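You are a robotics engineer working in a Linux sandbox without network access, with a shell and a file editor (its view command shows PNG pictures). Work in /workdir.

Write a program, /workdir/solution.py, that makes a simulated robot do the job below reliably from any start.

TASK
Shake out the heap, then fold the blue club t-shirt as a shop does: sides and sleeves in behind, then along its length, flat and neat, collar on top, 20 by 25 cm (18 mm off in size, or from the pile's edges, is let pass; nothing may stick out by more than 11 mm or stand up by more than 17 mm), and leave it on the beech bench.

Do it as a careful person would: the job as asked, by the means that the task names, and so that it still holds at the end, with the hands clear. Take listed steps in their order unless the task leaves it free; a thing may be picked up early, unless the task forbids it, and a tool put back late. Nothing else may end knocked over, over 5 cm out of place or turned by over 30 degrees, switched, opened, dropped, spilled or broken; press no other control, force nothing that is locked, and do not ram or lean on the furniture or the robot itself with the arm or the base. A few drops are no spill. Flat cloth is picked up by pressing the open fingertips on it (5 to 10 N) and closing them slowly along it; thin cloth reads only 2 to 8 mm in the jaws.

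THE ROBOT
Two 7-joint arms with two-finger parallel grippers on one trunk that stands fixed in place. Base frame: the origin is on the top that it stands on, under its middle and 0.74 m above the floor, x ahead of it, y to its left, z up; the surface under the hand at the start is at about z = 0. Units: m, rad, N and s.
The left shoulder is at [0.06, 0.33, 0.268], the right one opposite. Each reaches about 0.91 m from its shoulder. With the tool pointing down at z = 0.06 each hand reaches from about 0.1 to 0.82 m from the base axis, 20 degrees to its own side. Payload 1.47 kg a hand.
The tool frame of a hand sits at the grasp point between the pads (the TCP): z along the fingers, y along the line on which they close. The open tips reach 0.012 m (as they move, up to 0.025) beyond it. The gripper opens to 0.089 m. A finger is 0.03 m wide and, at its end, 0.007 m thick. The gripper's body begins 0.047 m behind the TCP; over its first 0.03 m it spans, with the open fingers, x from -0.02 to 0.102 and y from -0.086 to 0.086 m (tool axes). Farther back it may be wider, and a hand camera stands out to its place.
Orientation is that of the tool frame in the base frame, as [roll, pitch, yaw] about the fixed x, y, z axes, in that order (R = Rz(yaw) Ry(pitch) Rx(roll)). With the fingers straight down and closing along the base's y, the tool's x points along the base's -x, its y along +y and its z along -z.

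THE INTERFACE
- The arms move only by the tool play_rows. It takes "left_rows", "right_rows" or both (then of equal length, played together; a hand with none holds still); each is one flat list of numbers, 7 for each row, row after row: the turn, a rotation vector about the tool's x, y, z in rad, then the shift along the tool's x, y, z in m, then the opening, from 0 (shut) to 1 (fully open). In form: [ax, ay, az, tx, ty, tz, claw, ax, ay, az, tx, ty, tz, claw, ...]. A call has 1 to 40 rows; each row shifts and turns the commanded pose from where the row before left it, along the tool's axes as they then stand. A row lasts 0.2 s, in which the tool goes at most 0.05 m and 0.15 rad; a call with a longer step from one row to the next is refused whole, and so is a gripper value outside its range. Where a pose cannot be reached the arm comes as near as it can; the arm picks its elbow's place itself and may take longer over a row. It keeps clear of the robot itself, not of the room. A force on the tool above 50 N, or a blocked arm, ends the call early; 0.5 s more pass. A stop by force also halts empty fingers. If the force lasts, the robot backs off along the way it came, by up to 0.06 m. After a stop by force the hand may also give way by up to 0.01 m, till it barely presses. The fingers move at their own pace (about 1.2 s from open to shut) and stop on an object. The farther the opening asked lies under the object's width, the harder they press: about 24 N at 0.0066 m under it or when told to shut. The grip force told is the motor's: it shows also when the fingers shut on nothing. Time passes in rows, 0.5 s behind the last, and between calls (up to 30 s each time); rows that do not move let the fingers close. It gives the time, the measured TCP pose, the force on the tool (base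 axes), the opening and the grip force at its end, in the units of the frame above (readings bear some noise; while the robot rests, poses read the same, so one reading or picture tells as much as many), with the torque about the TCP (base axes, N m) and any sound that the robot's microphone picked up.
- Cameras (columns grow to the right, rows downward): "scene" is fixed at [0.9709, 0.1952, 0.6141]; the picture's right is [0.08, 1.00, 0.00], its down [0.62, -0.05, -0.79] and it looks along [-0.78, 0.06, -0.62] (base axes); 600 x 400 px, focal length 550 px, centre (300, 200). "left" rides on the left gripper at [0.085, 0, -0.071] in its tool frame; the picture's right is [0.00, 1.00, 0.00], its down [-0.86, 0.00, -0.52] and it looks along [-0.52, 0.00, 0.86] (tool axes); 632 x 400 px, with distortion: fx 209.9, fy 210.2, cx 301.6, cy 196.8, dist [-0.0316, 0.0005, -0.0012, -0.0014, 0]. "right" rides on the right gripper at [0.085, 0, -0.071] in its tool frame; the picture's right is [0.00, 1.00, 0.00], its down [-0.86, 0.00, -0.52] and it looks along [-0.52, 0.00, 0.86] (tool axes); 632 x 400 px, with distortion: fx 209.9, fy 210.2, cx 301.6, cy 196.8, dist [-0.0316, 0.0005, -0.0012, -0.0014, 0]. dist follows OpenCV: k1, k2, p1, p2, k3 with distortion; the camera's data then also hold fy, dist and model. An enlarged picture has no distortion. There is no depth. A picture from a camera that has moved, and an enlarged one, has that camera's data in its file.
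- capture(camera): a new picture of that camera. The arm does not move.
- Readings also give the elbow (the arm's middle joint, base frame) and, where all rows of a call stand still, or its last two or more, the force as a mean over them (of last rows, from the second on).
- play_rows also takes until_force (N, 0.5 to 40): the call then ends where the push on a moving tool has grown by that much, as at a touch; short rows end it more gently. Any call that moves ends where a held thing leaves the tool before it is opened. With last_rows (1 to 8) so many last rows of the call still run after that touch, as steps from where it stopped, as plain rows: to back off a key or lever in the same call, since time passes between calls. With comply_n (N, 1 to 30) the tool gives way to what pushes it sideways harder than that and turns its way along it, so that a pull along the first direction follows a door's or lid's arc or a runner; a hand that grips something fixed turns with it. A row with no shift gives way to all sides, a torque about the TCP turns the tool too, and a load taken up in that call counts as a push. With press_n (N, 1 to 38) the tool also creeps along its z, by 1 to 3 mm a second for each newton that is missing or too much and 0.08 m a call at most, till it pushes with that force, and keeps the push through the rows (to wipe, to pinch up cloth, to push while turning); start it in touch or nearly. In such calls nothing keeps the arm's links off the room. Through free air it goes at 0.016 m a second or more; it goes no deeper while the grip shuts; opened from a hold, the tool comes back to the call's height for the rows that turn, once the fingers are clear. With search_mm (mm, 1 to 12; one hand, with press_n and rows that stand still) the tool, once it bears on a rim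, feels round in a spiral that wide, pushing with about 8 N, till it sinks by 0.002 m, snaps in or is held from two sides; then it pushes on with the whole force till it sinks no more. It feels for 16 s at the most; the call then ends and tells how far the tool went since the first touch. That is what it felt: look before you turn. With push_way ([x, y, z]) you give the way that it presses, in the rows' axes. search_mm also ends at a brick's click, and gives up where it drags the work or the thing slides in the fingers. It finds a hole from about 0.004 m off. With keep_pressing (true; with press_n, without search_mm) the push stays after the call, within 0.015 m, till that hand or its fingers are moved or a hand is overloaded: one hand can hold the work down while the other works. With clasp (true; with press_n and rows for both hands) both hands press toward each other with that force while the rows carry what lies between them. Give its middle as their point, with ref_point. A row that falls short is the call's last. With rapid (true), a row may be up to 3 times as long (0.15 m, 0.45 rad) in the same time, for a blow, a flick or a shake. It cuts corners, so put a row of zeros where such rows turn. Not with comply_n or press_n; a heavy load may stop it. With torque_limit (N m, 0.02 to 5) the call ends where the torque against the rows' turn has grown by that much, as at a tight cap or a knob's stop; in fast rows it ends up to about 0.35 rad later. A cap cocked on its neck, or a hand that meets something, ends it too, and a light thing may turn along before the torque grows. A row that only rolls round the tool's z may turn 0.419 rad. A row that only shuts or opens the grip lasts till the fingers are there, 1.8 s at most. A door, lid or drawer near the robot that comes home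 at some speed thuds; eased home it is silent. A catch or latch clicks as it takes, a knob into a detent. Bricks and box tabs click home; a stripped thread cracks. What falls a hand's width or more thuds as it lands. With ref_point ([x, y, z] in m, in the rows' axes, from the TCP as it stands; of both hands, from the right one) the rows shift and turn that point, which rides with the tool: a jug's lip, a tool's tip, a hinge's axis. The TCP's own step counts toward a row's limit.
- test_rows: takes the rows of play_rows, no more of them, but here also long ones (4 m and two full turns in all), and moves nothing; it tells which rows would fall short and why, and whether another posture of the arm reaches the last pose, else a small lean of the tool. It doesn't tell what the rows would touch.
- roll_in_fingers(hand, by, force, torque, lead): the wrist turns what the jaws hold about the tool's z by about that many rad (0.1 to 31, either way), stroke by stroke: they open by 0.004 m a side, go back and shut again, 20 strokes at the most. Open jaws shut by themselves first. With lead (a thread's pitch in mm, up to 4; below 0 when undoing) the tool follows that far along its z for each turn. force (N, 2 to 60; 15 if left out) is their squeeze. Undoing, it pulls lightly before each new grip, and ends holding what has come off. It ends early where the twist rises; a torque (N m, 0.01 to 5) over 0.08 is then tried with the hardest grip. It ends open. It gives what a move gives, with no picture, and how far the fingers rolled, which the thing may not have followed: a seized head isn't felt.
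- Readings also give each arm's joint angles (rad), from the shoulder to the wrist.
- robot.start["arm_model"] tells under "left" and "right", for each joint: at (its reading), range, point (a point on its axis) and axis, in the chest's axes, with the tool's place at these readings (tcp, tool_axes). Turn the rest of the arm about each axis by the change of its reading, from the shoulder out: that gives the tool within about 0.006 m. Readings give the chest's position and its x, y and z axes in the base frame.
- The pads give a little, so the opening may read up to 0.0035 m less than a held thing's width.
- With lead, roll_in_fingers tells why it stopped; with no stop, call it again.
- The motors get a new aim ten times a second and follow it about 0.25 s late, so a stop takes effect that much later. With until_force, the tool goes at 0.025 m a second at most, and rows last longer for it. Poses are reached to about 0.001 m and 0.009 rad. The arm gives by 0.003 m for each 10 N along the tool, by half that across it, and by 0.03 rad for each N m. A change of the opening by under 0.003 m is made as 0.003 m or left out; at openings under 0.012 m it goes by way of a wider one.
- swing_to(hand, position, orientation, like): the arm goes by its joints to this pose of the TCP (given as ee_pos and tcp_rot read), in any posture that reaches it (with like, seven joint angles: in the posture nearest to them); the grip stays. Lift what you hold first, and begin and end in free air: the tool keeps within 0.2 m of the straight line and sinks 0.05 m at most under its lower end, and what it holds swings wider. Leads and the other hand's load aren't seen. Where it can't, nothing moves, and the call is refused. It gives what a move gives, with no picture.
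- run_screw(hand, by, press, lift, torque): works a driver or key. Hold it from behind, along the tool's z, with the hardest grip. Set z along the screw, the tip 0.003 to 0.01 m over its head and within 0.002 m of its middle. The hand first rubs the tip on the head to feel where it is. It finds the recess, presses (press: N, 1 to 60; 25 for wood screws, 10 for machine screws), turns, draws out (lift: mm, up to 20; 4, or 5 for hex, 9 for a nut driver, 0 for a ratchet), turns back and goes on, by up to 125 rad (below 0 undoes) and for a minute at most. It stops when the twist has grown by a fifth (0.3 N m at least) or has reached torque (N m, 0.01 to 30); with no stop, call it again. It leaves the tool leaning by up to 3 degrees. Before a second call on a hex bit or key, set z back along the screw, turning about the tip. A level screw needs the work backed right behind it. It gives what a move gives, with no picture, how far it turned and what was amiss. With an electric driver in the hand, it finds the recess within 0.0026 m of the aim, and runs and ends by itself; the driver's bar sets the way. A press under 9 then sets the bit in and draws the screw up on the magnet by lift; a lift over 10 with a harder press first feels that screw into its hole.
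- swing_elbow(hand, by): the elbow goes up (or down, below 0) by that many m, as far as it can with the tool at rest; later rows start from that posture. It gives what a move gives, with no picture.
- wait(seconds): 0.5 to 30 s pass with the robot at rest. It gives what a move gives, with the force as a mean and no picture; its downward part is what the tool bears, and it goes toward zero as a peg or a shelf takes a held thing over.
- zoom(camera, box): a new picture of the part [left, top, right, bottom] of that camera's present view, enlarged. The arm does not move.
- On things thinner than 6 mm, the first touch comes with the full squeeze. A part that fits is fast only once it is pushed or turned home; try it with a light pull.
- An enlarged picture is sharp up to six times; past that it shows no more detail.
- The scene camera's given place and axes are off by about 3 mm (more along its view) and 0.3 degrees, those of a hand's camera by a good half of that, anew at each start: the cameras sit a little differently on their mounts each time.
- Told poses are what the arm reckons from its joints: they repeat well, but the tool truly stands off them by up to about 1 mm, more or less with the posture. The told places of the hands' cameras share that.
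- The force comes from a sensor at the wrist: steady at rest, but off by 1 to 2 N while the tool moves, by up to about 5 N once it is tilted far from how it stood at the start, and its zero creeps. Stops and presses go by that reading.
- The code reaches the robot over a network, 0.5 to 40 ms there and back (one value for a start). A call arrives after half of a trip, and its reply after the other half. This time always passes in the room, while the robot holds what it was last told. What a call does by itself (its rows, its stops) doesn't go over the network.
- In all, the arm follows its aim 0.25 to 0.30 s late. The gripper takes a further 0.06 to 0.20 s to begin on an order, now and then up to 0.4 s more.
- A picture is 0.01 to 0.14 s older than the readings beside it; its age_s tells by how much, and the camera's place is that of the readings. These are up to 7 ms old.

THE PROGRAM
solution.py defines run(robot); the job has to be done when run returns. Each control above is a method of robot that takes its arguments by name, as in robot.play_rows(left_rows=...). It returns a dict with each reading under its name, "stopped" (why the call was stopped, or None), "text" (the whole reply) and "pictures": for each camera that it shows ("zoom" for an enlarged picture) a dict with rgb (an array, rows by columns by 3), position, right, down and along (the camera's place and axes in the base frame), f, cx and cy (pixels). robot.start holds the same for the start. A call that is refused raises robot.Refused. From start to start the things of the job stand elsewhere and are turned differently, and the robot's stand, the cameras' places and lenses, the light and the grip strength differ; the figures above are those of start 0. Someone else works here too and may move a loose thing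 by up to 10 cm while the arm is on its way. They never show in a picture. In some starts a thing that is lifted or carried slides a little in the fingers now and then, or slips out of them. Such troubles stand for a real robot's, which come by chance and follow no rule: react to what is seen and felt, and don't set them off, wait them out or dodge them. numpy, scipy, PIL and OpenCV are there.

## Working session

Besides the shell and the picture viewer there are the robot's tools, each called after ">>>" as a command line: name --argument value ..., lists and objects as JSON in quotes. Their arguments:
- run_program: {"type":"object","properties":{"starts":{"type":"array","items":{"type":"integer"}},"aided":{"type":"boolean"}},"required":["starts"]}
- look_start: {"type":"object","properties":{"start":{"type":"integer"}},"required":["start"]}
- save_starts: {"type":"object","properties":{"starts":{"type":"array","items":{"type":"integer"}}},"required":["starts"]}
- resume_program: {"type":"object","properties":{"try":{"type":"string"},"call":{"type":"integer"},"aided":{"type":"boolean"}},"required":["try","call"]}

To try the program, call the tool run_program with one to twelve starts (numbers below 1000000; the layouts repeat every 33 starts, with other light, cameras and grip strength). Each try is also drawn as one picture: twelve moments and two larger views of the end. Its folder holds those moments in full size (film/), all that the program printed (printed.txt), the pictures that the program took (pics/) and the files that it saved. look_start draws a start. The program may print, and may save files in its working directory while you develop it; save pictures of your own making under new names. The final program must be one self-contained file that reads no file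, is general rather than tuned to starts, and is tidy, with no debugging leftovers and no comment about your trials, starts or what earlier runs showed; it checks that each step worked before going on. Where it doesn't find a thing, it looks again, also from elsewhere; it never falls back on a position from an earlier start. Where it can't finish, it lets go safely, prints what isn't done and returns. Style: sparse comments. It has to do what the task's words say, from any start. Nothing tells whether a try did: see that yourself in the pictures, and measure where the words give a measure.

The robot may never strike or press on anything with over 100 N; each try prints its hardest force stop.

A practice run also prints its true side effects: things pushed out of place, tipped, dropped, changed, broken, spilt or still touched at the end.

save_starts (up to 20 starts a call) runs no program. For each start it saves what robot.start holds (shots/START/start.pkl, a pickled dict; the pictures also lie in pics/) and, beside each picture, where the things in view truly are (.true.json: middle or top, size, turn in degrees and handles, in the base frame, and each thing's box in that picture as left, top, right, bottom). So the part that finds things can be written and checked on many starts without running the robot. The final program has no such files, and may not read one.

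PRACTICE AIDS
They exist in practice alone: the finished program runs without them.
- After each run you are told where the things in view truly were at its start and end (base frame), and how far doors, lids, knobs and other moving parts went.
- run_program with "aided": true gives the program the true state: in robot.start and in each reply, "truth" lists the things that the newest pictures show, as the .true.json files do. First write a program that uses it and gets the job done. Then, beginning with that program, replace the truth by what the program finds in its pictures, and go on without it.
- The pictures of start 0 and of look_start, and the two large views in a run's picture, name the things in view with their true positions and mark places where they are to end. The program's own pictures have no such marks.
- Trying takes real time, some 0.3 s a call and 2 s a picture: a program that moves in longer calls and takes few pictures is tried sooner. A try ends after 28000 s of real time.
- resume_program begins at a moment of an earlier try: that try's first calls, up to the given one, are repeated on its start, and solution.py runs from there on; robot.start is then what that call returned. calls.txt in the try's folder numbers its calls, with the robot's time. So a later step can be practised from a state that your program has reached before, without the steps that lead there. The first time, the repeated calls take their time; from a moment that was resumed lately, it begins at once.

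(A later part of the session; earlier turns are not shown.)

```bash
cd /workdir && cat src/d_ops.py src/e_main.py
```

```text
PRESS = 7
EMPTY = 0.0007       # jaws narrower than this hold nothing
# Poses of the left hand from which the bench is viewed; the right hand mirrors them.
SURVEYS = np.array([[pose((0.3, 0.15), 0.48, 0, (0.28, 0), 1), pose((0.42, 0.27), 0.48, 0, (0.45, 0), 1),
                     pose((0.28, 0.59), 0.46, 0.5, (0.1, 0.15), 1)],
                    [pose((0.36, 0.42), 0.48, 0.3, (0.4, 0.2), 1), pose((0.32, 0.2), 0.48, 0, (0, 0), 1),
                     pose((0.45, 0.15), 0.42, -0.4, (0.5, -0.2), 1)]])


def resting(hand, turn=0.25):
    return pose(SHOULDER[hand] + 0.36 * way(turn * SIDE[hand]), 0.33, turn * SIDE[hand], claw=1)


def hovers(poses):
    """Poses in free air over those given, drawn apart if they are close."""
    line = poses["left"][:2] - poses["right"][:2] if len(poses) == 2 else np.zeros(2)
    found = {}
    for hand, p in poses.items():
        xy, z = p[:2] + SIDE[hand] * unit(line) * over(0.34, norm(line)) / 2, max(p[2], CLEAR_Z)
        out = unit(xy - SHOULDER[hand])
        found[hand] = pose(xy, z, p[3], p[4:6] + out * dot(airborne(hand, xy, z)[4:6] - p[4:6], out), p[6])
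    return found


def part(ways, index):
    return {h: w[index] for h, w in ways.items()}


class Handler:
    """Looks at the shirt, picks it up and puts it down."""

    def __init__(self, robot):
        self.arms = Arms(robot)
        self.bench, self.spot, self.held, self.barred = None, None, [], set()

    def survey(self):
        """Maps the bench and finds the shirt on it, from further places if need be."""
        pics = []
        for views in SURVEYS:
            for p in views:
                self.go({h: p * [1, s, 1, s, 1, s, 1] for h, s in SIDE.items()})
                pics += [self.arms.picture(h) for h in HANDS]
            try:
                self.bench = Bench(pics, self.bench)
            except Trouble:
                continue
            self.spot = self.bench.grid.points()[self.bench.shirt].mean(0)
            return
        raise Stuck("the shirt is not to be seen on the bench")

    def view(self, hand):
        out = self.spot - SHOULDER[hand]
        xy = SHOULDER[hand] + unit(out) * np.clip(norm(out) - 0.03, 0.34, 0.52)
        if norm(xy) < 0.24:
            xy = np.array([np.sqrt(0.24 ** 2 - xy[1] ** 2), xy[1]])
        sight = self.spot - xy - 0.06 * unit(out)
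        lean = 0.3 * unit(out) + unit(sight) * np.arctan2(norm(sight), 0.63)
        self.go({other(hand): resting(other(hand)), hand: pose(xy, 0.51, heading(out), lean, 1)})
        return self.arms.picture(hand)

    def go(self, goals):
        travel = self.arms.travel
        return travel(goals) or travel({h: resting(h) for h in HANDS}) and travel(goals)

    def look(self):
        """Views the whole shirt from above with one hand, the other standing aside."""
        arms, grid = self.arms, Grid(*WORLD, 0.004)
        if self.spot is None:
            self.survey()
        for _ in range(3):
            hand = min(HANDS, key=lambda h: abs(norm(self.spot - SHOULDER[h]) - 0.47))
            whole, self.spot = self.view(hand), None
            found = Shape.find(whole, grid)
            xy, near = grid.points()[found], morph(found, cv2.MORPH_DILATE, 3)
            self.spot = (xy.min(0) + xy.max(0)) / 2
            cut = near & (sample(past_fingers(whole), grid.pixels(whole)) == 0)
            if cut.sum() < 8:
                break
            note("  cut off", cut.sum())  # dev
            self.spot += 0.05 * unit(grid.points()[cut].mean(0) - self.spot)
        pixels = grid.pixels(whole)[near]
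        low, size, tile = pixels.min(0), np.ptp(pixels, axis=0), np.array([142, 90])
        count = np.ceil((size - 6) / (tile - 6)).astype(int)
        tiles = []
        for index in np.ndindex(*count):
            corner = low + size / 2 - tile / 2 + (index - (count - 1) / 2) * (tile - 6)
            corner = np.clip(corner, 0, np.array(whole["rgb"].shape[1::-1]) - tile)
            if ((pixels > corner + 3) & (pixels < corner + tile - 3)).all(1).any():
                tiles.append(arms.zoom(hand, [*corner, *(corner + tile)]))
        shape = Shape(whole, tiles)
        self.looks = getattr(self, "looks", 0) + 1  # dev
        pickle.dump((whole, tiles, getattr(arms, "truth", None)), open(f"look{self.looks:02d}.pkl", "wb"))  # dev
        note("LOOK", self.looks, arms.state["clock"], hand, "area", shape.area, [{k: v for k, v in t.items() if k in ("lies_open", "top_z", "own_corners", "neck") or k == "centre" and "tub" in t["name"]} for t in getattr(arms, "truth", [])])  # dev
        if self.bench.tub_moved([whole, arms.picture(other(hand))]):
            self.survey()
        return shape

    def poise(self, ways):
        """Takes the hands over their first poses; gives the ways as the arms can go them from there, or None."""
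        for turned in turn_wrists(self.bench, ways)[:2]:
            goals = {h: resting(h, 0.9) for h in HANDS if h not in turned} | hovers(part(turned, 0))
            key = np.round([*goals.values(), *part(turned, -1).values()], 2).tobytes()
            if key not in self.barred and self.go(goals) and self.arms.can({h: [lifted(w[0], w[0][2] + 0.04), *w] for h, w in turned.items()}):
                return turned
            self.barred.add(key)

    def pinch(self, poses, grips):
        arms = self.arms
        arms.move({h: [lifted(p, p[2] + 0.04), p] for h, p in poses.items()})
        count = 1 + int(max(norm(g.shift) for g in grips.values()) / 0.0072)
        paths = {}
        for hand, grip in grips.items():
            p = arms.pose(hand)
            paths[hand] = [p] * 4 + [pose(p[:2] + t * grip.shift, p[2], p[3], p[4:6], (1 - t) * p[6])
                                     for t in np.linspace(0, 1, count + 1)[1:]]
        arms.play(paths, press_n=PRESS)
        self.check_hold(grips)

    def check_hold(self, hands):
        if min(self.arms.gap(h) for h in hands) < EMPTY:
            raise Trouble("the fingers are empty")

    def release(self, hands, wipe=np.zeros(2), claw=OPEN):
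        """Opens the fingers, drawing them along wipe so that the pinched ridge lies down, and lifts them clear."""
        ways = {}
        for hand in hands:
            p = self.arms.pose(hand)
            z = max(p[2], 0.025 * norm(p[4:6]) + 0.006)
            ways[hand] = [pose(p[:2] + t * wipe, z, p[3], p[4:6], claw) for t in ((0.1, 0.3, 0.65, 1) if wipe.any() else (0,))]
            ways[hand] += [lifted(ways[hand][-1], z + rise, max(claw, OPEN)) for rise in (0.02, 0.06)]
        clear = hovers(part(ways, -1))
        self.arms.move({h: w + [clear[h]] for h, w in ways.items()})

    def shake(self, ways, count):
        paths = self.arms.paths(ways, 0.08, 0.3)
        for path in paths.values():
            top = path[-1]
            low = lifted(top, top[2] - 0.09)
            path += [top] + [low, low, top, top] * count
        self.arms.play(paths, rapid=True)

    @staticmethod
    def cone_way(hand, start, place):
        yaw = heading(place.trail) + np.pi * round((start[3] - heading(place.trail)) / np.pi)
        shaken = placed(place, 0, 0.35)
        toward = shaken - start[:2]
        points = [start, airborne(hand, start[:2] + unit(toward) * min(0.1, norm(toward)), max(start[2], 0.25), start[3]),
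                  airborne(hand, shaken, CONE + 0.04, yaw)]
        return points + [airborne(hand, placed(place, 0, behind), z, yaw) for behind, z in CONE_PATH]

    def lay_cone(self, hand, points):
        self.shake({hand: points[1:3]}, 2)
        self.check_hold([hand])
        self.arms.move({hand: points[3:]}, 0.06)
        self.release([hand])
        self.spot, self.held = (points[3][:2] + points[-1][:2]) / 2, [points[-1][:2]]

    def cone(self, hold, place):
        """Lifts the shirt by one point, shakes it out and trails it along the bench; False if out of reach."""
        (hand, start), = pinch_poses(self.bench, hold.grips)[0].items()
        ways = self.poise({hand: self.cone_way(hand, start, place)})
        if ways:
            self.pinch(part(ways, 0), hold.grips)
            self.lay_cone(hand, ways[hand])
        return bool(ways)

    @staticmethod
    def carry_ways(hold, place, starts, width):
        """The hands' ways from their pinches: up, over to where the cloth is shaken, and down along the hold's path."""
        top, turn = hold.path[0][1], wrap(heading(place.across) - heading(hold.line))
        middle, shaken = (starts["left"][:2] + starts["right"][:2]) / 2, placed(place, 0, top / 2)
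        steps = [(middle + share * (shaken - middle), z, share) for share, z in ((0.05, top / 2), (0.45, top + 0.02), (1, top + 0.04))]
        steps += [(placed(place, 0, behind), z, 1) for behind, z in hold.path]
        ways = {h: [p] for h, p in starts.items()}
        for (centre, z, share), hand in itertools.product(steps, HANDS):
            xy = centre + SIDE[hand] * width / 2 * way(heading(hold.line) + turn * share)
            p = airborne(hand, xy, z, starts[hand][3] + turn * share)
            ways[hand].append(lifted(p, max(z, 0.005 + 0.025 * norm(p[4:6]))))
        return ways

    def carry(self, hold, place):
        """Lifts the shirt by two points, shakes it out and lays it down at the place; False if out of reach."""
        arms, starts = self.arms, pinch_poses(self.bench, hold.grips)[0]
        reached = self.poise(self.carry_ways(hold, place, starts, hold.span))
        if not reached:
            return False

        def spanning(width):
            ways = self.carry_ways(hold, place, starts, width)
            return {h: [np.r_[p[:3], q[3], p[4:]] for p, q in zip(ways[h], reached[h])] for h in HANDS}

        self.pinch(part(reached, 0), hold.grips)
        width = min(hold.span, norm(hold.line)) - 0.015 if hold.taut else hold.span
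        arms.move(part(spanning(width), slice(1, 4)), 0.08 if hold.taut else 0.045)
        if hold.taut:
            apart = place.across * (hold.span + 0.07 - width) / 2
            arms.move({h: [arms.pose(h) + np.r_[SIDE[h] * apart, np.zeros(5)]] for h in HANDS}, 0.005, until_force=2.5)
            width = norm(arms.pose("left")[:2] - arms.pose("right")[:2]) - 0.016
            note("  taut", hold.span, norm(hold.line), width + 0.016)  # dev
        ways = spanning(width)
        self.shake(part(ways, slice(3, 4)), hold.shakes)
        self.check_hold(HANDS)
        arms.picture("scene")  # dev
        arms.move({h: [w[4], *w[4:]] for h, w in ways.items()}, 0.045 if hold.taut else 0.035)
        if not hold.taut: [arms.picture(c) for c in ("scene", "left", "right")]  # dev
        self.release(HANDS, -hold.wipe * place.trail)
        self.spot, self.held = placed(place, 0, hold.path[0][1] / 2), [w[-1][:2] for w in ways.values()]
        return True

    def flip(self, fold, plan):
        """Carries an edge over its fold; False if out of reach."""
        arms, ways = self.arms, self.poise(plan.ways)
        if not ways:
            return False
        self.pinch(part(ways, 0), plan.grips)
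        [arms.picture(c) for c in ("left", "right")]  # dev
        ways = {h: [lifted(p, claw=0) for p in w[1:]] for h, w in ways.items()}
        if fold.hem is not None:
            arms.move(part(ways, slice(3)), 0.025)
            self.check_hold(HANDS)
            arms.picture("scene")  # dev
            offsets = [d for d in (hem_offset(arms.picture(h), fold.hem, fold.toward) for h in HANDS) if d is not None]
            shift = np.r_[np.mean(offsets or [0]) * fold.toward, np.zeros(5)]
            ways = {h: [p + shift for p in w[3:]] for h, w in ways.items()}
        arms.move(ways, 0.025)
        self.check_hold(HANDS)
        [arms.picture(c) for c in ("scene", "left", "right")]  # dev
        self.release(HANDS, fold.wipe * fold.toward, V["loose"])
        self.spot, self.held = self.spot + 0.1 * fold.toward, []
        return True

    def slide_tub(self, worth):
        """Slides the tub by its wall to the free place that is worth most, and maps the bench anew."""
        arms, goals = self.arms, self.bench.tub_places()
        if not len(goals):
            return
        plans = []
        for cost, hand, first, last in plan_tub(self.bench, goals):
            cost = cost - worth(goals)
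            plans.append((cost.min(), hand, [lifted(first, claw=0.6), last[cost.argmin()]]))
        for cost, hand, points in sorted(plans, key=lambda plan: plan[0])[:5]:
            note("  slide", cost, hand, *points)  # dev
            ways = self.poise({hand: points})
            if not ways:
                continue
            first, last = ways[hand]
            if not self.bench.tub_moved([arms.picture(h) for h in HANDS]) and not arms.move({hand: [lifted(first, 0.11)]}):
                if not arms.move({hand: [first]}, 0.01, until_force=5):
                    arms.play({hand: [lifted(first, claw=0)]})
                    self.check_hold([hand])
                    arms.move({hand: [last]}, 0.025)
                self.release([hand], claw=0.6)
            break
        self.survey()

    def recover(self):
        """Puts down whatever is still held, and takes the hands clear."""
        arms = self.arms
        holding = [h for h in HANDS if arms.claw[h] < 0.1 and arms.gap(h) > EMPTY and arms.pose(h)[2] > 0.12]
        keeper = max(holding, key=arms.gap, default=None)
        try:
            self.release([h for h in HANDS if h != keeper])
            if keeper:
                arms.travel({other(keeper): resting(other(keeper), 0.9)})
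                for place in plan_cone(self.bench, keeper, HANDS):
                    points = self.cone_way(keeper, arms.pose(keeper), place)
                    if max(knock(self.bench, p) for p in points[1:]) < 0.01 and arms.can({keeper: points[1:]}):
                        return self.lay_cone(keeper, points)
                arms.move({keeper: [airborne(keeper, WORK_SPOT, z, arms.pose(keeper)[3]) for z in (0.45, 0.12)]})
                self.release([keeper])
        except (Trouble, arms.robot.Refused) as trouble:
            note("recover:", str(trouble))  # dev
            arms.open_hands()


CRAMPED = 0.06       # cost of the best folding site beyond which the tub is in the way
MOST_MOVES = 45


class Folder(Handler):
    """Decides from each look what to do next."""

    def __init__(self, robot):
        super().__init__(robot)
        self.sites, self.tee, self.done, self.failed, self.slides = None, None, [None], [], 0

    def survey(self):
        super().survey()
        self.sites = None

    def make_room(self):
        """Finds where the folds can be made, sliding the tub aside if there is no such place."""
        while self.sites is None:
            self.sites = fold_sites(self.bench)
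            bench = self.bench
            home = bench.tub_home or bench.tub
            if min(self.sites.values()) > CRAMPED and bench.tub and norm(bench.tub[0] - home[0]) < 0.04 and self.slides < 3:
                self.slides, bench.tub_home = self.slides + 1, home
                self.slide_tub(lambda xy: dot(xy, unit(home[0] - WORK_SPOT)))

    def restore_tub(self):
        for _ in range(4):
            home = self.bench and self.bench.tub_home
            if not home:
                return True
            try:
                self.survey()
                if self.bench.tub and norm(self.bench.tub[0] - home[0]) < 0.035:
                    return True
                if self.bench.tub:
                    self.slide_tub(lambda xy: -10 * norm(xy - home[0]))
            except (Trouble, self.arms.robot.Refused) as trouble:
                note("TROUBLE", str(trouble))  # dev
                self.recover()
        return False

    def repeats(self, kind):
        return len(list(itertools.takewhile(lambda k: k == kind, self.done[::-1])))

    def detour(self, site):
        """What folding at this site costs over the best one, counted in moves."""
        return 30 * (self.sites[site] - min(self.sites.values()))

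    def identify(self, shape):
        """How the shirt lies, if that can be told."""
        if self.done[-1] in ("first", "second"):
            tee = self.tee.snug(shape)
            tee.rate(shape)
            note("  expected", tee.score, tee.spill, tee.front)  # dev
            if tee.spill < 0.006:
                return tee
        if self.done[-1] not in ("cone", None) and shape.area > 0.07:
            tee = recognise(shape)
            note("  tee", tee.score, tee.front, tee.printed * 1e3)  # dev
            if tee.score > 0.6:
                return tee

    def folds(self, shape, tee):
        """The folds that the shirt is ready for."""
        if self.done[-1] == "second":
            yield half_fold(shape, self.tee.up)
        elif self.done[-1] == "first" and tee:
            yield second_side(shape, self.tee)
        if tee and tee.front:
            holds = [hold for side in (tee, tee.other_side()) for hold in first_sides(shape, side)]
            for hold in sorted(holds, key=lambda hold: self.sites[hold.site]):
                note("  first", hold.site, self.detour(hold.site), float(pinch_poses(self.bench, hold.grips)[1]))  # dev
                if self.detour(hold.site) < 1.2 and pinch_poses(self.bench, hold.grips)[1] < 0.07:
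                    yield hold

    def side_holds(self, shape, tee):
        """Holds by one side, each with the number of moves that the job is then likely to take."""
        doubt = np.interp(tee.score, (0.6, 0.85), (1, 0)) * (self.done[-1] not in ("first", "second"))
        for side in (tee, tee.other_side()):
            for (a, hem), (b, top) in itertools.product(*side_anchors(shape, side)):
                for pair, swap in itertools.product(((hem, top), (top, hem)), (False, True)):
                    hold = SideHold(*pair, side, swap)
                    hand, turn = hold.site
                    ahead = min(self.detour((hand, turn)), 1 + self.detour((hand, -turn)), 2.5)
                    if min(a, b) > 0.25:
                        yield 4 + ahead + doubt + 2 * (1 - min(a, b)) + 0.5 * (1 - max(a, b)) + 0.7 * over(self.repeats("side"), 2), hold

    def blind_holds(self, shape):
        """Holds by corners, the farther from where the shirt last hung the better."""
        corners, held = shape.corners, self.held
        if len(held) == 2:
            depths = [abs(dot(c.xy - held[0], perp(unit(held[0] - held[1])))) for c in corners]
        else:
            depths = [norm(c.xy - (held[0] if held else shape.middle)) for c in corners]
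        ends = [min(corners, key=lambda c: norm(c.xy - xy)) for xy in held]
        for corner, depth in zip(corners, depths):
            stale = 1 - (depth / max(depths)) ** 3 * np.interp(corner.turn, (0.6, 1.5), (0.7, 1))
            for hand in HANDS:
                yield 6.5 + stale, Cone(hand, corner_grip(corner))
            for end, s in itertools.product(ends, (1, -1)):
                span = norm(corner.xy - end.xy)
                if len(held) == 1:
                    moves = 5.3 + np.interp(span, (0.3, 0.4, 0.5), (9, 2.2, 0))
                else:
                    moves = 5.9 + np.interp(span, (0.15, 0.28, 0.38, 0.5), (9, 0, 0, 0.3)) + 20 * over(0.17, depth) + 0.4 * (self.repeats("blind") - 1)
                if moves < 8:
                    yield moves + 2 * stale, BlindHold(*(corner_grip(c) for c in (corner, end)[::s]))

    def spreads(self, shape, tee):
        """The holds that may open the shirt further, most promising first."""
        queue, laying = [], {}
        for moves, hold in [*self.blind_holds(shape), *(self.side_holds(shape, tee) if tee else ())]:
            cost = pinch_poses(self.bench, hold.grips)[1]
            tried = sum(norm(g.xy - xy) < 0.015 for g in hold.grips.values() for xy in self.failed)
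            if cost < (0.25 if hold.kind == "cone" else 0.1):
                queue.append((moves + 15 * cost + 0.6 * tried, hold))
        while queue:
            queue.sort(key=lambda option: option[0] + 6 * laying.get(option[1].sort, 0))
            hold = queue[0][1]
            if hold.sort in laying:
                note("  option", hold.sort, float(queue[0][0]), float(laying[hold.sort]), *[x for g in hold.grips.values() for x in (g.xy, g.own)])  # dev
                yield queue.pop(0)[1]
            else:
                laying[hold.sort] = hold.plans(self.bench)[0].cost
                note("    planned", hold.sort, float(queue[0][0]), float(laying[hold.sort]))  # dev

    def act(self, shape):
        """Makes the best move that the arms can reach."""
        V.update({k: v[RNG.integers(len(v))] for k, v in VARIANTS.items()})  # dev
        tee = self.identify(shape)
        for hold in itertools.islice(itertools.chain(filter(None, self.folds(shape, tee)), self.spreads(shape, tee)), 16):
            make = self.flip if isinstance(hold, Flip) else self.cone if isinstance(hold, Cone) else self.carry
            for plan in hold.plans(self.bench)[:3]:
                note("  try", hold.kind, float(plan.cost), *(plan[1:] if isinstance(plan, Place) else [x for w in plan.ways.values() for x in (w[0], w[-1])]))  # dev
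                try:
                    if not make(hold, plan):
                        continue
                except Trouble:
                    self.failed += [g.xy for g in getattr(plan, "grips", hold.grips).values()]
                    raise
                note("DID", hold.kind, self.arms.state["clock"], V if hold.kind in ("first", "second", "half") else "")  # dev
                if hold.kind == "first":
                    self.tee = hold.laid(plan)
                self.done, self.failed = self.done + [hold.kind], []
                return
            if isinstance(hold, Flip):
                self.bench.shunned.append(self.tee)
                self.sites = fold_sites(self.bench)
        raise Trouble("no part of the shirt is within reach")

    def finished(self, shape):
        box = Box(shape, -self.tee.up)
        note("PILE", box.size, box.proud, box.filled, len(shape.orange), len(shape.white))  # dev
        return np.abs(box.size - [WIDTH, LENGTH]).max() < 0.016 and box.proud.max() < 0.01 and len(shape.orange) > 20

    def side_views(self):  # dev
        pic = self.arms.picture("scene")  # dev
        c = np.clip(project(pic, np.r_[self.spot, 0]), (105, 70), (495, 330))  # dev
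        self.arms.zoom("scene", [*(c - (105, 70)), *(c + (105, 70))])  # dev

    def work(self):
        for _ in range(MOST_MOVES):
            try:
                if self.bench is None:
                    self.survey()
                self.make_room()
                shape = self.look()
                self.make_room()
                if self.done[-1] in ("first", "second", "half"): self.side_views()  # dev
                if self.done[-1] == "half" and self.finished(shape):
                    note("GOOD")  # dev
                    if not AGAIN or time.time() - T0 > LIMIT - 1500:  # dev
                        return True
                if time.time() - T0 > LIMIT + 900 * (self.done[-1] in ("first", "second")): break  # dev
                self.act(shape)
            except (Trouble, self.arms.robot.Refused) as trouble:
                note("TROUBLE", str(trouble))  # dev
                self.recover()
        return False


LIMIT, AGAIN = 4500, True  # dev
VARIANTS = {"nip": (0.022, 0.03, 0.04), "wipe": (0.02, 0.04), "high": (0, 0.008), "loose": (0.2, 0.4), "wipe1": (0.025, 0.04)}  # dev
def run(robot):
    global RNG; RNG = np.random.default_rng(int(abs(robot.start["pictures"]["scene"]["position"][0]) * 1e5))  # dev
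    folder = Folder(robot)
    try:
        if not folder.work():
            print("Not done: the shirt is not folded neatly.")
        if not folder.restore_tub():
            print("Not done: the tub is not back in its place.")
    except Stuck as stuck:
        print(f"Not done: {stuck}.")
```

```bash
cd /workdir && cat src/b_see.py; cat build.sh
```

```text
WORLD = (-0.3, -0.9), (0.95, 0.9)
TUB, TUB_Z = np.array([0.296, 0.226]), 0.085
Corner = namedtuple("Corner", "xy out turn")


def project(pic, points):
    d = points - pic["position"]
    depth = np.maximum(d @ pic["along"], 1e-3)
    x, y = d @ pic["right"] / depth, d @ pic["down"] / depth
    if "dist" in pic:
        k1, k2, p1, p2, _ = pic["dist"]
        r2 = np.minimum(x * x + y * y, 6.0)
        k = 1 + k1 * r2 + k2 * r2 * r2
        x, y = x * k + 2 * p1 * x * y + p2 * (r2 + 2 * x * x), y * k + p1 * (r2 + 2 * y * y) + 2 * p2 * x * y
    return np.stack([pic["f"] * x + pic["cx"], pic.get("fy", pic["f"]) * y + pic["cy"]], -1)


class Grid:
    """Square cells on the bench's plane; rows run along x, columns along y."""

    def __init__(self, low, high, cell):
        self.low, self.cell = np.array(low, float), cell
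        self.shape = tuple(np.ceil((np.array(high) - self.low) / cell).astype(int))

    def points(self):
        return self.xy(np.moveaxis(np.indices(self.shape, np.float32), 0, -1))

    def xy(self, index):
        return self.low + index * self.cell

    def index(self, xy):
        return (xy - self.low) / self.cell

    def at(self, field, xy):
        i = np.rint(self.index(xy)).astype(int)
        return field[np.clip(i[..., 0], 0, self.shape[0] - 1), np.clip(i[..., 1], 0, self.shape[1] - 1)]

    def pixels(self, pic, z=0.0):
        xy = self.points()
        return (project(pic, np.dstack([xy, np.full(self.shape, z)])) - 0.5).astype(np.float32)

    def depth(self, mask):
        """Signed distance into the mask."""
        return (ndimage.distance_transform_edt(mask) - ndimage.distance_transform_edt(~mask)) * self.cell


def sample(image, pixels):
    return cv2.remap(image, pixels[..., 0], pixels[..., 1], cv2.INTER_LINEAR)


def disc(radius):
    return cv2.getStructuringElement(cv2.MORPH_ELLIPSE, (2 * radius + 1, 2 * radius + 1))


def morph(mask, operation, radius):
    return cv2.morphologyEx(mask.astype(np.uint8), operation, disc(radius)) > 0


def largest(mask):
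    labels, count = ndimage.label(mask)
    return labels == 1 + np.argmax(np.bincount(labels.ravel())[1:]) if count else mask


def logs(rgb, blur):
    return np.log(cv2.GaussianBlur(rgb.astype(np.float32), (0, 0), blur) + 4)


def blueness(rgb, blur=0.8):
    light = logs(rgb, blur)
    return light[..., 2] - light[..., 0]


def past_fingers(pic):
    """Where a hand's camera sees past its own open gripper."""
    mask = np.ones(pic["rgb"].shape[:2], np.uint8)
    outline = [(0, 400), (0, 385), (110, 315), (195, 222), (228, 222), (235, 275), (195, 342), (412, 342),
               (370, 275), (375, 222), (408, 222), (490, 315), (632, 385), (632, 400)]
    cv2.fillPoly(mask, [np.array(outline)], 0)
    return mask


def find_tub(pics, allowed, known=None):
    """Fits the tub's bright rim round a pale inside: (match, middle, turn), and the match at the known place."""
    grid = Grid(*WORLD, 0.004) if known is None else Grid(known[0] - 0.34, known[0] + 0.34, 0.004)
    rim, pale, count = (np.zeros(grid.shape, np.float32) for _ in range(3))
    for pic in pics:
        pixels = grid.pixels(pic, TUB_Z)
        seen = sample(past_fingers(pic), pixels) > 0
        light = logs(pic["rgb"], 0.7)[..., 2]
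        ridge = np.clip(light - cv2.morphologyEx(light, cv2.MORPH_OPEN, disc(3)), 0, 0.15) / 0.15
        blue = sample(blueness(pic["rgb"], 2), pixels)
        wood = np.percentile(blue[seen], 30) if seen.any() else 0
        rim += seen * sample(ridge, pixels)
        pale += seen * (blue > wood + 0.2) * (blue < wood + 0.8)
        count += seen
    rim, pale = cv2.GaussianBlur(rim / np.maximum(count, 1), (0, 0), 0.8), pale / np.maximum(count, 1)
    offsets = (np.moveaxis(np.indices((111, 111)), 0, -1) - 55) * grid.cell
    best, stayed, possible = (-np.inf, None, None), 0, allowed(grid.points())
    for turn in np.radians(np.arange(0, 180, 2)):
        out = beyond_tub(offsets, turn)
        line, inside, round_it = np.exp(-(out / 0.003) ** 2), out < -0.04, (out > 0.01) & (out < 0.025)
        score = possible * (cv2.filter2D(rim, -1, line / line.sum() - round_it / round_it.sum())
                            + 0.3 * cv2.filter2D(pale, -1, inside / inside.sum() - round_it / round_it.sum()))
        i = np.unravel_index(np.argmax(score), score.shape)
        if score[i] > best[0]:
            best = score[i], grid.xy(np.array(i)), turn
        if known is not None and abs(np.sin(turn - known[1])) < 0.05:
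            stayed = max(stayed, score[norm(grid.points() - known[0]) < 0.01].max())
    return best, stayed


def beyond_tub(offsets, turn):
    return (np.abs(offsets @ np.array([way(turn), perp(way(turn))]).T) - TUB / 2).max(-1)


def surfaces(pic, grid, shirt):
    """Where a picture shows the bench's wood or the shirt, the floor's redder wood, and other things."""
    pixels = grid.pixels(pic)
    light = sample(logs(pic["rgb"], 1.2), pixels)
    seen = (sample(past_fingers(pic), pixels) > 0) & (light[..., 0] > np.log(30))
    rg, gb = light[..., 0] - light[..., 1], light[..., 1] - light[..., 2]
    blue, outside = seen & (rg + gb < -0.15), -grid.depth(shirt)
    ring = seen & (outside > 0.02) & (outside < 0.12) & (gb > 0.15)
    if ring.sum() < 100:
        return np.zeros((3, *grid.shape), bool)
    ring &= gb > 0.7 * np.percentile(gb[ring], 80)
    tint = gb - np.median(gb[ring])
    red = rg - 0.5 * gb
    red = cv2.GaussianBlur(red - np.median(red[ring]), (0, 0), 1.2)
    wood = seen & (tint > -0.13) & (tint < 0.2) & (red < 0.04) & (red > -0.08)
    floor = seen & (tint > -0.1) & (tint < 0.3) & (red >= 0.04) & (red < 0.25)
    return np.array([wood | blue, morph(floor, cv2.MORPH_OPEN, 2), seen & ~wood & ~floor & ~blue])


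def blue_cells(pic, grid):
    pixels = grid.pixels(pic, 0.004)
    return (sample(blueness(pic["rgb"]), pixels) > 0.15) & (sample(past_fingers(pic), pixels) > 0)


class Bench:
    """A map of the bench: where cloth may lie, and what the hands must keep off."""

    def __init__(self, pics, earlier=None):
        grid = self.grid = Grid(*WORLD, 0.005)
        xy = grid.points()
        self.shirt = largest(morph(sum(blue_cells(pic, grid) for pic in pics) >= 2, cv2.MORPH_OPEN, 1))
        if self.shirt.sum() * grid.cell ** 2 < 0.006:
            raise Trouble("the shirt is not in view")
        votes = np.array([surfaces(pic, grid, self.shirt) for pic in pics])
        hull = cv2.convexHull(np.argwhere(self.open_top(votes))[:, ::-1].astype(np.int32))
        self.top = earlier.top if earlier else cv2.fillConvexPoly(np.zeros(grid.shape, np.uint8), hull, 1) > 0
        self.top_field, self.shunned = grid.depth(self.top), earlier.shunned if earlier else []
        (match, *place), _ = find_tub(pics, self.holds_tub)
        note("TUB", match, place[0], np.degrees(place[1]))  # dev
        self.tub, self.tub_home = place if match > 0.17 else None, earlier and earlier.tub_home
        self.body = (norm(xy) < 0.06) | (norm(xy - SHOULDER["left"]) < 0.07) | (norm(xy - SHOULDER["right"]) < 0.07)
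        taken = self.body.copy()
        if self.tub:
            taken |= beyond_tub(xy - place[0], place[1]) < 0.004
            for vote, pic in zip(votes, pics):
                ray = (pic["position"][:2] - xy) / pic["position"][2]
                vote &= np.min([beyond_tub(xy + z * ray - place[0], place[1]) for z in (0, TUB_Z / 2, TUB_Z)], 0) > 0.006
        free = self.open_top(votes)
        void = morph(~free & votes[:, :2].any((0, 1)), cv2.MORPH_OPEN, 7)
        self.free, self.solid = free & self.top & ~taken, morph(~free & ~void, cv2.MORPH_OPEN, 2) | taken
        self.wall_field = grid.depth(~morph(self.solid & ~self.top, cv2.MORPH_OPEN, 8))
        self.room_field, self.air_field = grid.depth(self.free), grid.depth(~self.solid)

    def open_top(self, votes):
        wood, floor, other = votes.sum(0)
        free = morph((2 * wood > other) & (wood > floor), cv2.MORPH_CLOSE, 2) | self.shirt
        labels, _ = ndimage.label(morph(free, cv2.MORPH_OPEN, 5))
        return labels == 1 + np.bincount(labels[self.shirt], minlength=2)[1:].argmax()

    def holds_tub(self, xy):
        return self.grid.at(self.top_field, xy) > 0.08

    def tub_places(self):
        """Where the tub could be slid to in a straight line without meeting anything."""
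        middle, turn = self.tub
        xy = self.grid.points()
        clear = (self.free | (beyond_tub(xy - middle, turn) < 0.08)) & self.top & ~self.shirt & ~self.body
        offsets = (np.moveaxis(np.indices((91, 91)), 0, -1) - 45) * self.grid.cell
        fits = cv2.erode(clear.astype(np.uint8), (beyond_tub(offsets, turn) < 0.005).astype(np.uint8), borderValue=0) > 0
        places = xy[::3, ::3][fits[::3, ::3]]
        fits |= norm(xy - middle) < 0.04
        return places[self.grid.at(fits, middle + np.linspace(0, 1, 20)[:, None, None] * (places - middle)).all(0)]

    def tub_moved(self, pics):
        if self.tub is None:
            return False
        (match, middle, _), stayed = find_tub(pics, self.holds_tub, self.tub)
        note("  tub check", match, stayed, middle - self.tub[0])  # dev
        return match > 0.2 and stayed < 0.65 * match

    def room(self, xy):
        return self.grid.at(self.room_field, xy)

    def air(self, xy):
        return self.grid.at(self.air_field, xy)

    def wall(self, xy):
        return self.grid.at(self.wall_field, xy)


def hem_offset(pic, hem, toward):
    """How far beyond its expected place the end of the folded strip lies; None if that does not show."""
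    along, across = np.arange(-0.08, 0.06, 0.001), np.arange(-0.07, 0.07, 0.004)
    xy = hem + along[:, None, None] * toward + col(across) * perp(toward)
    pixels = project(pic, np.dstack([xy, np.full(xy.shape[:2], 0.006)])) - 0.5
    blue = sample(blueness(pic["rgb"]), pixels.astype(np.float32))
    cloth, wood = np.median(blue[:15]), np.median(blue[-10:])
    ends = along[0] + 0.001 * (blue > (cloth + wood) / 2).sum(0)
    note("  hem", cloth, wood, np.percentile(ends, (0, 20, 50, 80, 100)))  # dev
    if cloth > wood + 0.5 and np.ptp(np.percentile(ends, (20, 80))) < 0.02:
        return np.median(ends)


class Shape:
    """The shirt as seen from above: its mask, and its outline anticlockwise in steps of STEP."""
    STEP = 0.002

    def __init__(self, whole, tiles):
        coarse = Grid(*WORLD, 0.004)
        xy = coarse.points()[self.find(whole, coarse)]
        grid = self.grid = Grid(xy.min(0) - 0.03, xy.max(0) + 0.03, 0.0005)
        total = sample(whole["rgb"], grid.pixels(whole, 0.004)).astype(np.float32) * 1e-3
        weight = np.full(grid.shape, 1e-3, np.float32)
        for tile in tiles:
            pixels = grid.pixels(tile, 0.004)
            rows, cols = tile["rgb"].shape[:2]
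            inside = np.minimum(np.minimum(pixels[..., 0], cols - 1 - pixels[..., 0]),
                                np.minimum(pixels[..., 1], rows - 1 - pixels[..., 1]))
            share = np.clip((inside - 2) / 20, 0, 1)
            total += sample(tile["rgb"], pixels) * share[..., None]
            weight += share
        self.rgb = total / weight[..., None]
        self.blue = blueness(self.rgb, 1.5)
        level = np.percentile(self.blue, 90) * 0.5 + np.percentile(self.blue, 10) * 0.5
        mask = largest(morph(morph(self.blue > level, cv2.MORPH_OPEN, 2), cv2.MORPH_CLOSE, 8))
        self.mask = ndimage.binary_fill_holes(mask)
        self.area = self.mask.sum() * grid.cell ** 2
        self.middle = grid.xy(np.array(ndimage.center_of_mass(self.mask)))
        self.depth_field = grid.depth(self.mask)
        ring = cv2.findContours(self.mask.astype(np.uint8), cv2.RETR_EXTERNAL, cv2.CHAIN_APPROX_NONE)[0][0]
        ring = ndimage.gaussian_filter1d(grid.xy(ring[:, 0, ::-1]), 3, axis=0, mode="wrap")
        if dot(perp(ring), np.roll(ring, -1, 0)).sum() < 0:
            ring = ring[::-1]
        self.outline = resample(ring, self.STEP)
        self.out = outward(self.outline, 3)
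        self.corners = self.find_corners()
        xy, inside = grid.points()[::8, ::8], self.depth_field[::8, ::8] > 0.004
        light = logs(self.rgb, 1.5)
        tint = light[::8, ::8] - np.median(light[self.mask], 0)
        self.cells = xy[::2, ::2][inside[::2, ::2]]
        self.orange = xy[inside & (tint[..., 0] > 0.35) & (tint[..., 2] < 0.02)]
        self.white = xy[inside & (tint[..., 0] > 0.5) & (tint[..., 2] > 0.1)]

    @staticmethod
    def find(pic, grid):
        mask = largest(morph(blue_cells(pic, grid), cv2.MORPH_OPEN, 1))
        if mask.sum() * grid.cell ** 2 < 0.006:
            raise Trouble("the shirt is not in view")
        return mask

    def depth(self, xy):
        return self.grid.at(self.depth_field, xy)

    def find_corners(self, reach=0.03, least=0.6):
        k = int(reach / self.STEP)
        before = unit(self.outline - np.roll(self.outline, k, 0))
        after = unit(np.roll(self.outline, -k, 0) - self.outline)
        turn = wrap(heading(after) - heading(before))
        peaks = np.flatnonzero((turn >= min(least, turn.max())) & (turn == ndimage.maximum_filter1d(turn, k + 1, mode="wrap")))
        return [Corner(self.outline[i], unit(before[i] - after[i]), turn[i]) for i in peaks]


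class Box:
    """The rectangle that a folded shirt fills, with up toward the collar, and how neatly it does."""

    def __init__(self, shape, up):
        turn = heading(up)
        for slack in (0.6, 0.2, 0.1):
            off = wrap(4 * (heading(shape.out) - turn)) / 4
            turn += np.average(off, weights=np.exp(-(off / slack) ** 2))
        self.up, self.right = way(turn), -perp(way(turn))
        own, out = (v @ np.array([self.right, self.up]).T for v in (shape.outline, shape.out))
        edges = [s * own[s * out[:, k] > min(0.8, 0.9 * (s * out[:, k]).max()), k] for k in (0, 1) for s in (-1, 1)]
        left, right, low, high = (np.percentile(e, 60) for e in edges)
        self.size = np.array([left + right, low + high])
        self.middle = (right - left) / 2 * self.right + (high - low) / 2 * self.up
        self.outline = own - [(right - left) / 2, (high - low) / 2]
        self.proud = np.r_[-self.outline.min(0), self.outline.max(0)] - np.tile(self.size / 2, 2)
        self.filled = shape.area / self.size.prod()

    def at(self, u, v):
        return self.middle + u * self.right + v * self.up
#!/bin/sh
cd /workdir && cat src/a_base.py src/b_see.py src/b_tee.py src/c_plan.py src/c_hold.py src/d_ops.py src/e_main.py > solution.py
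```

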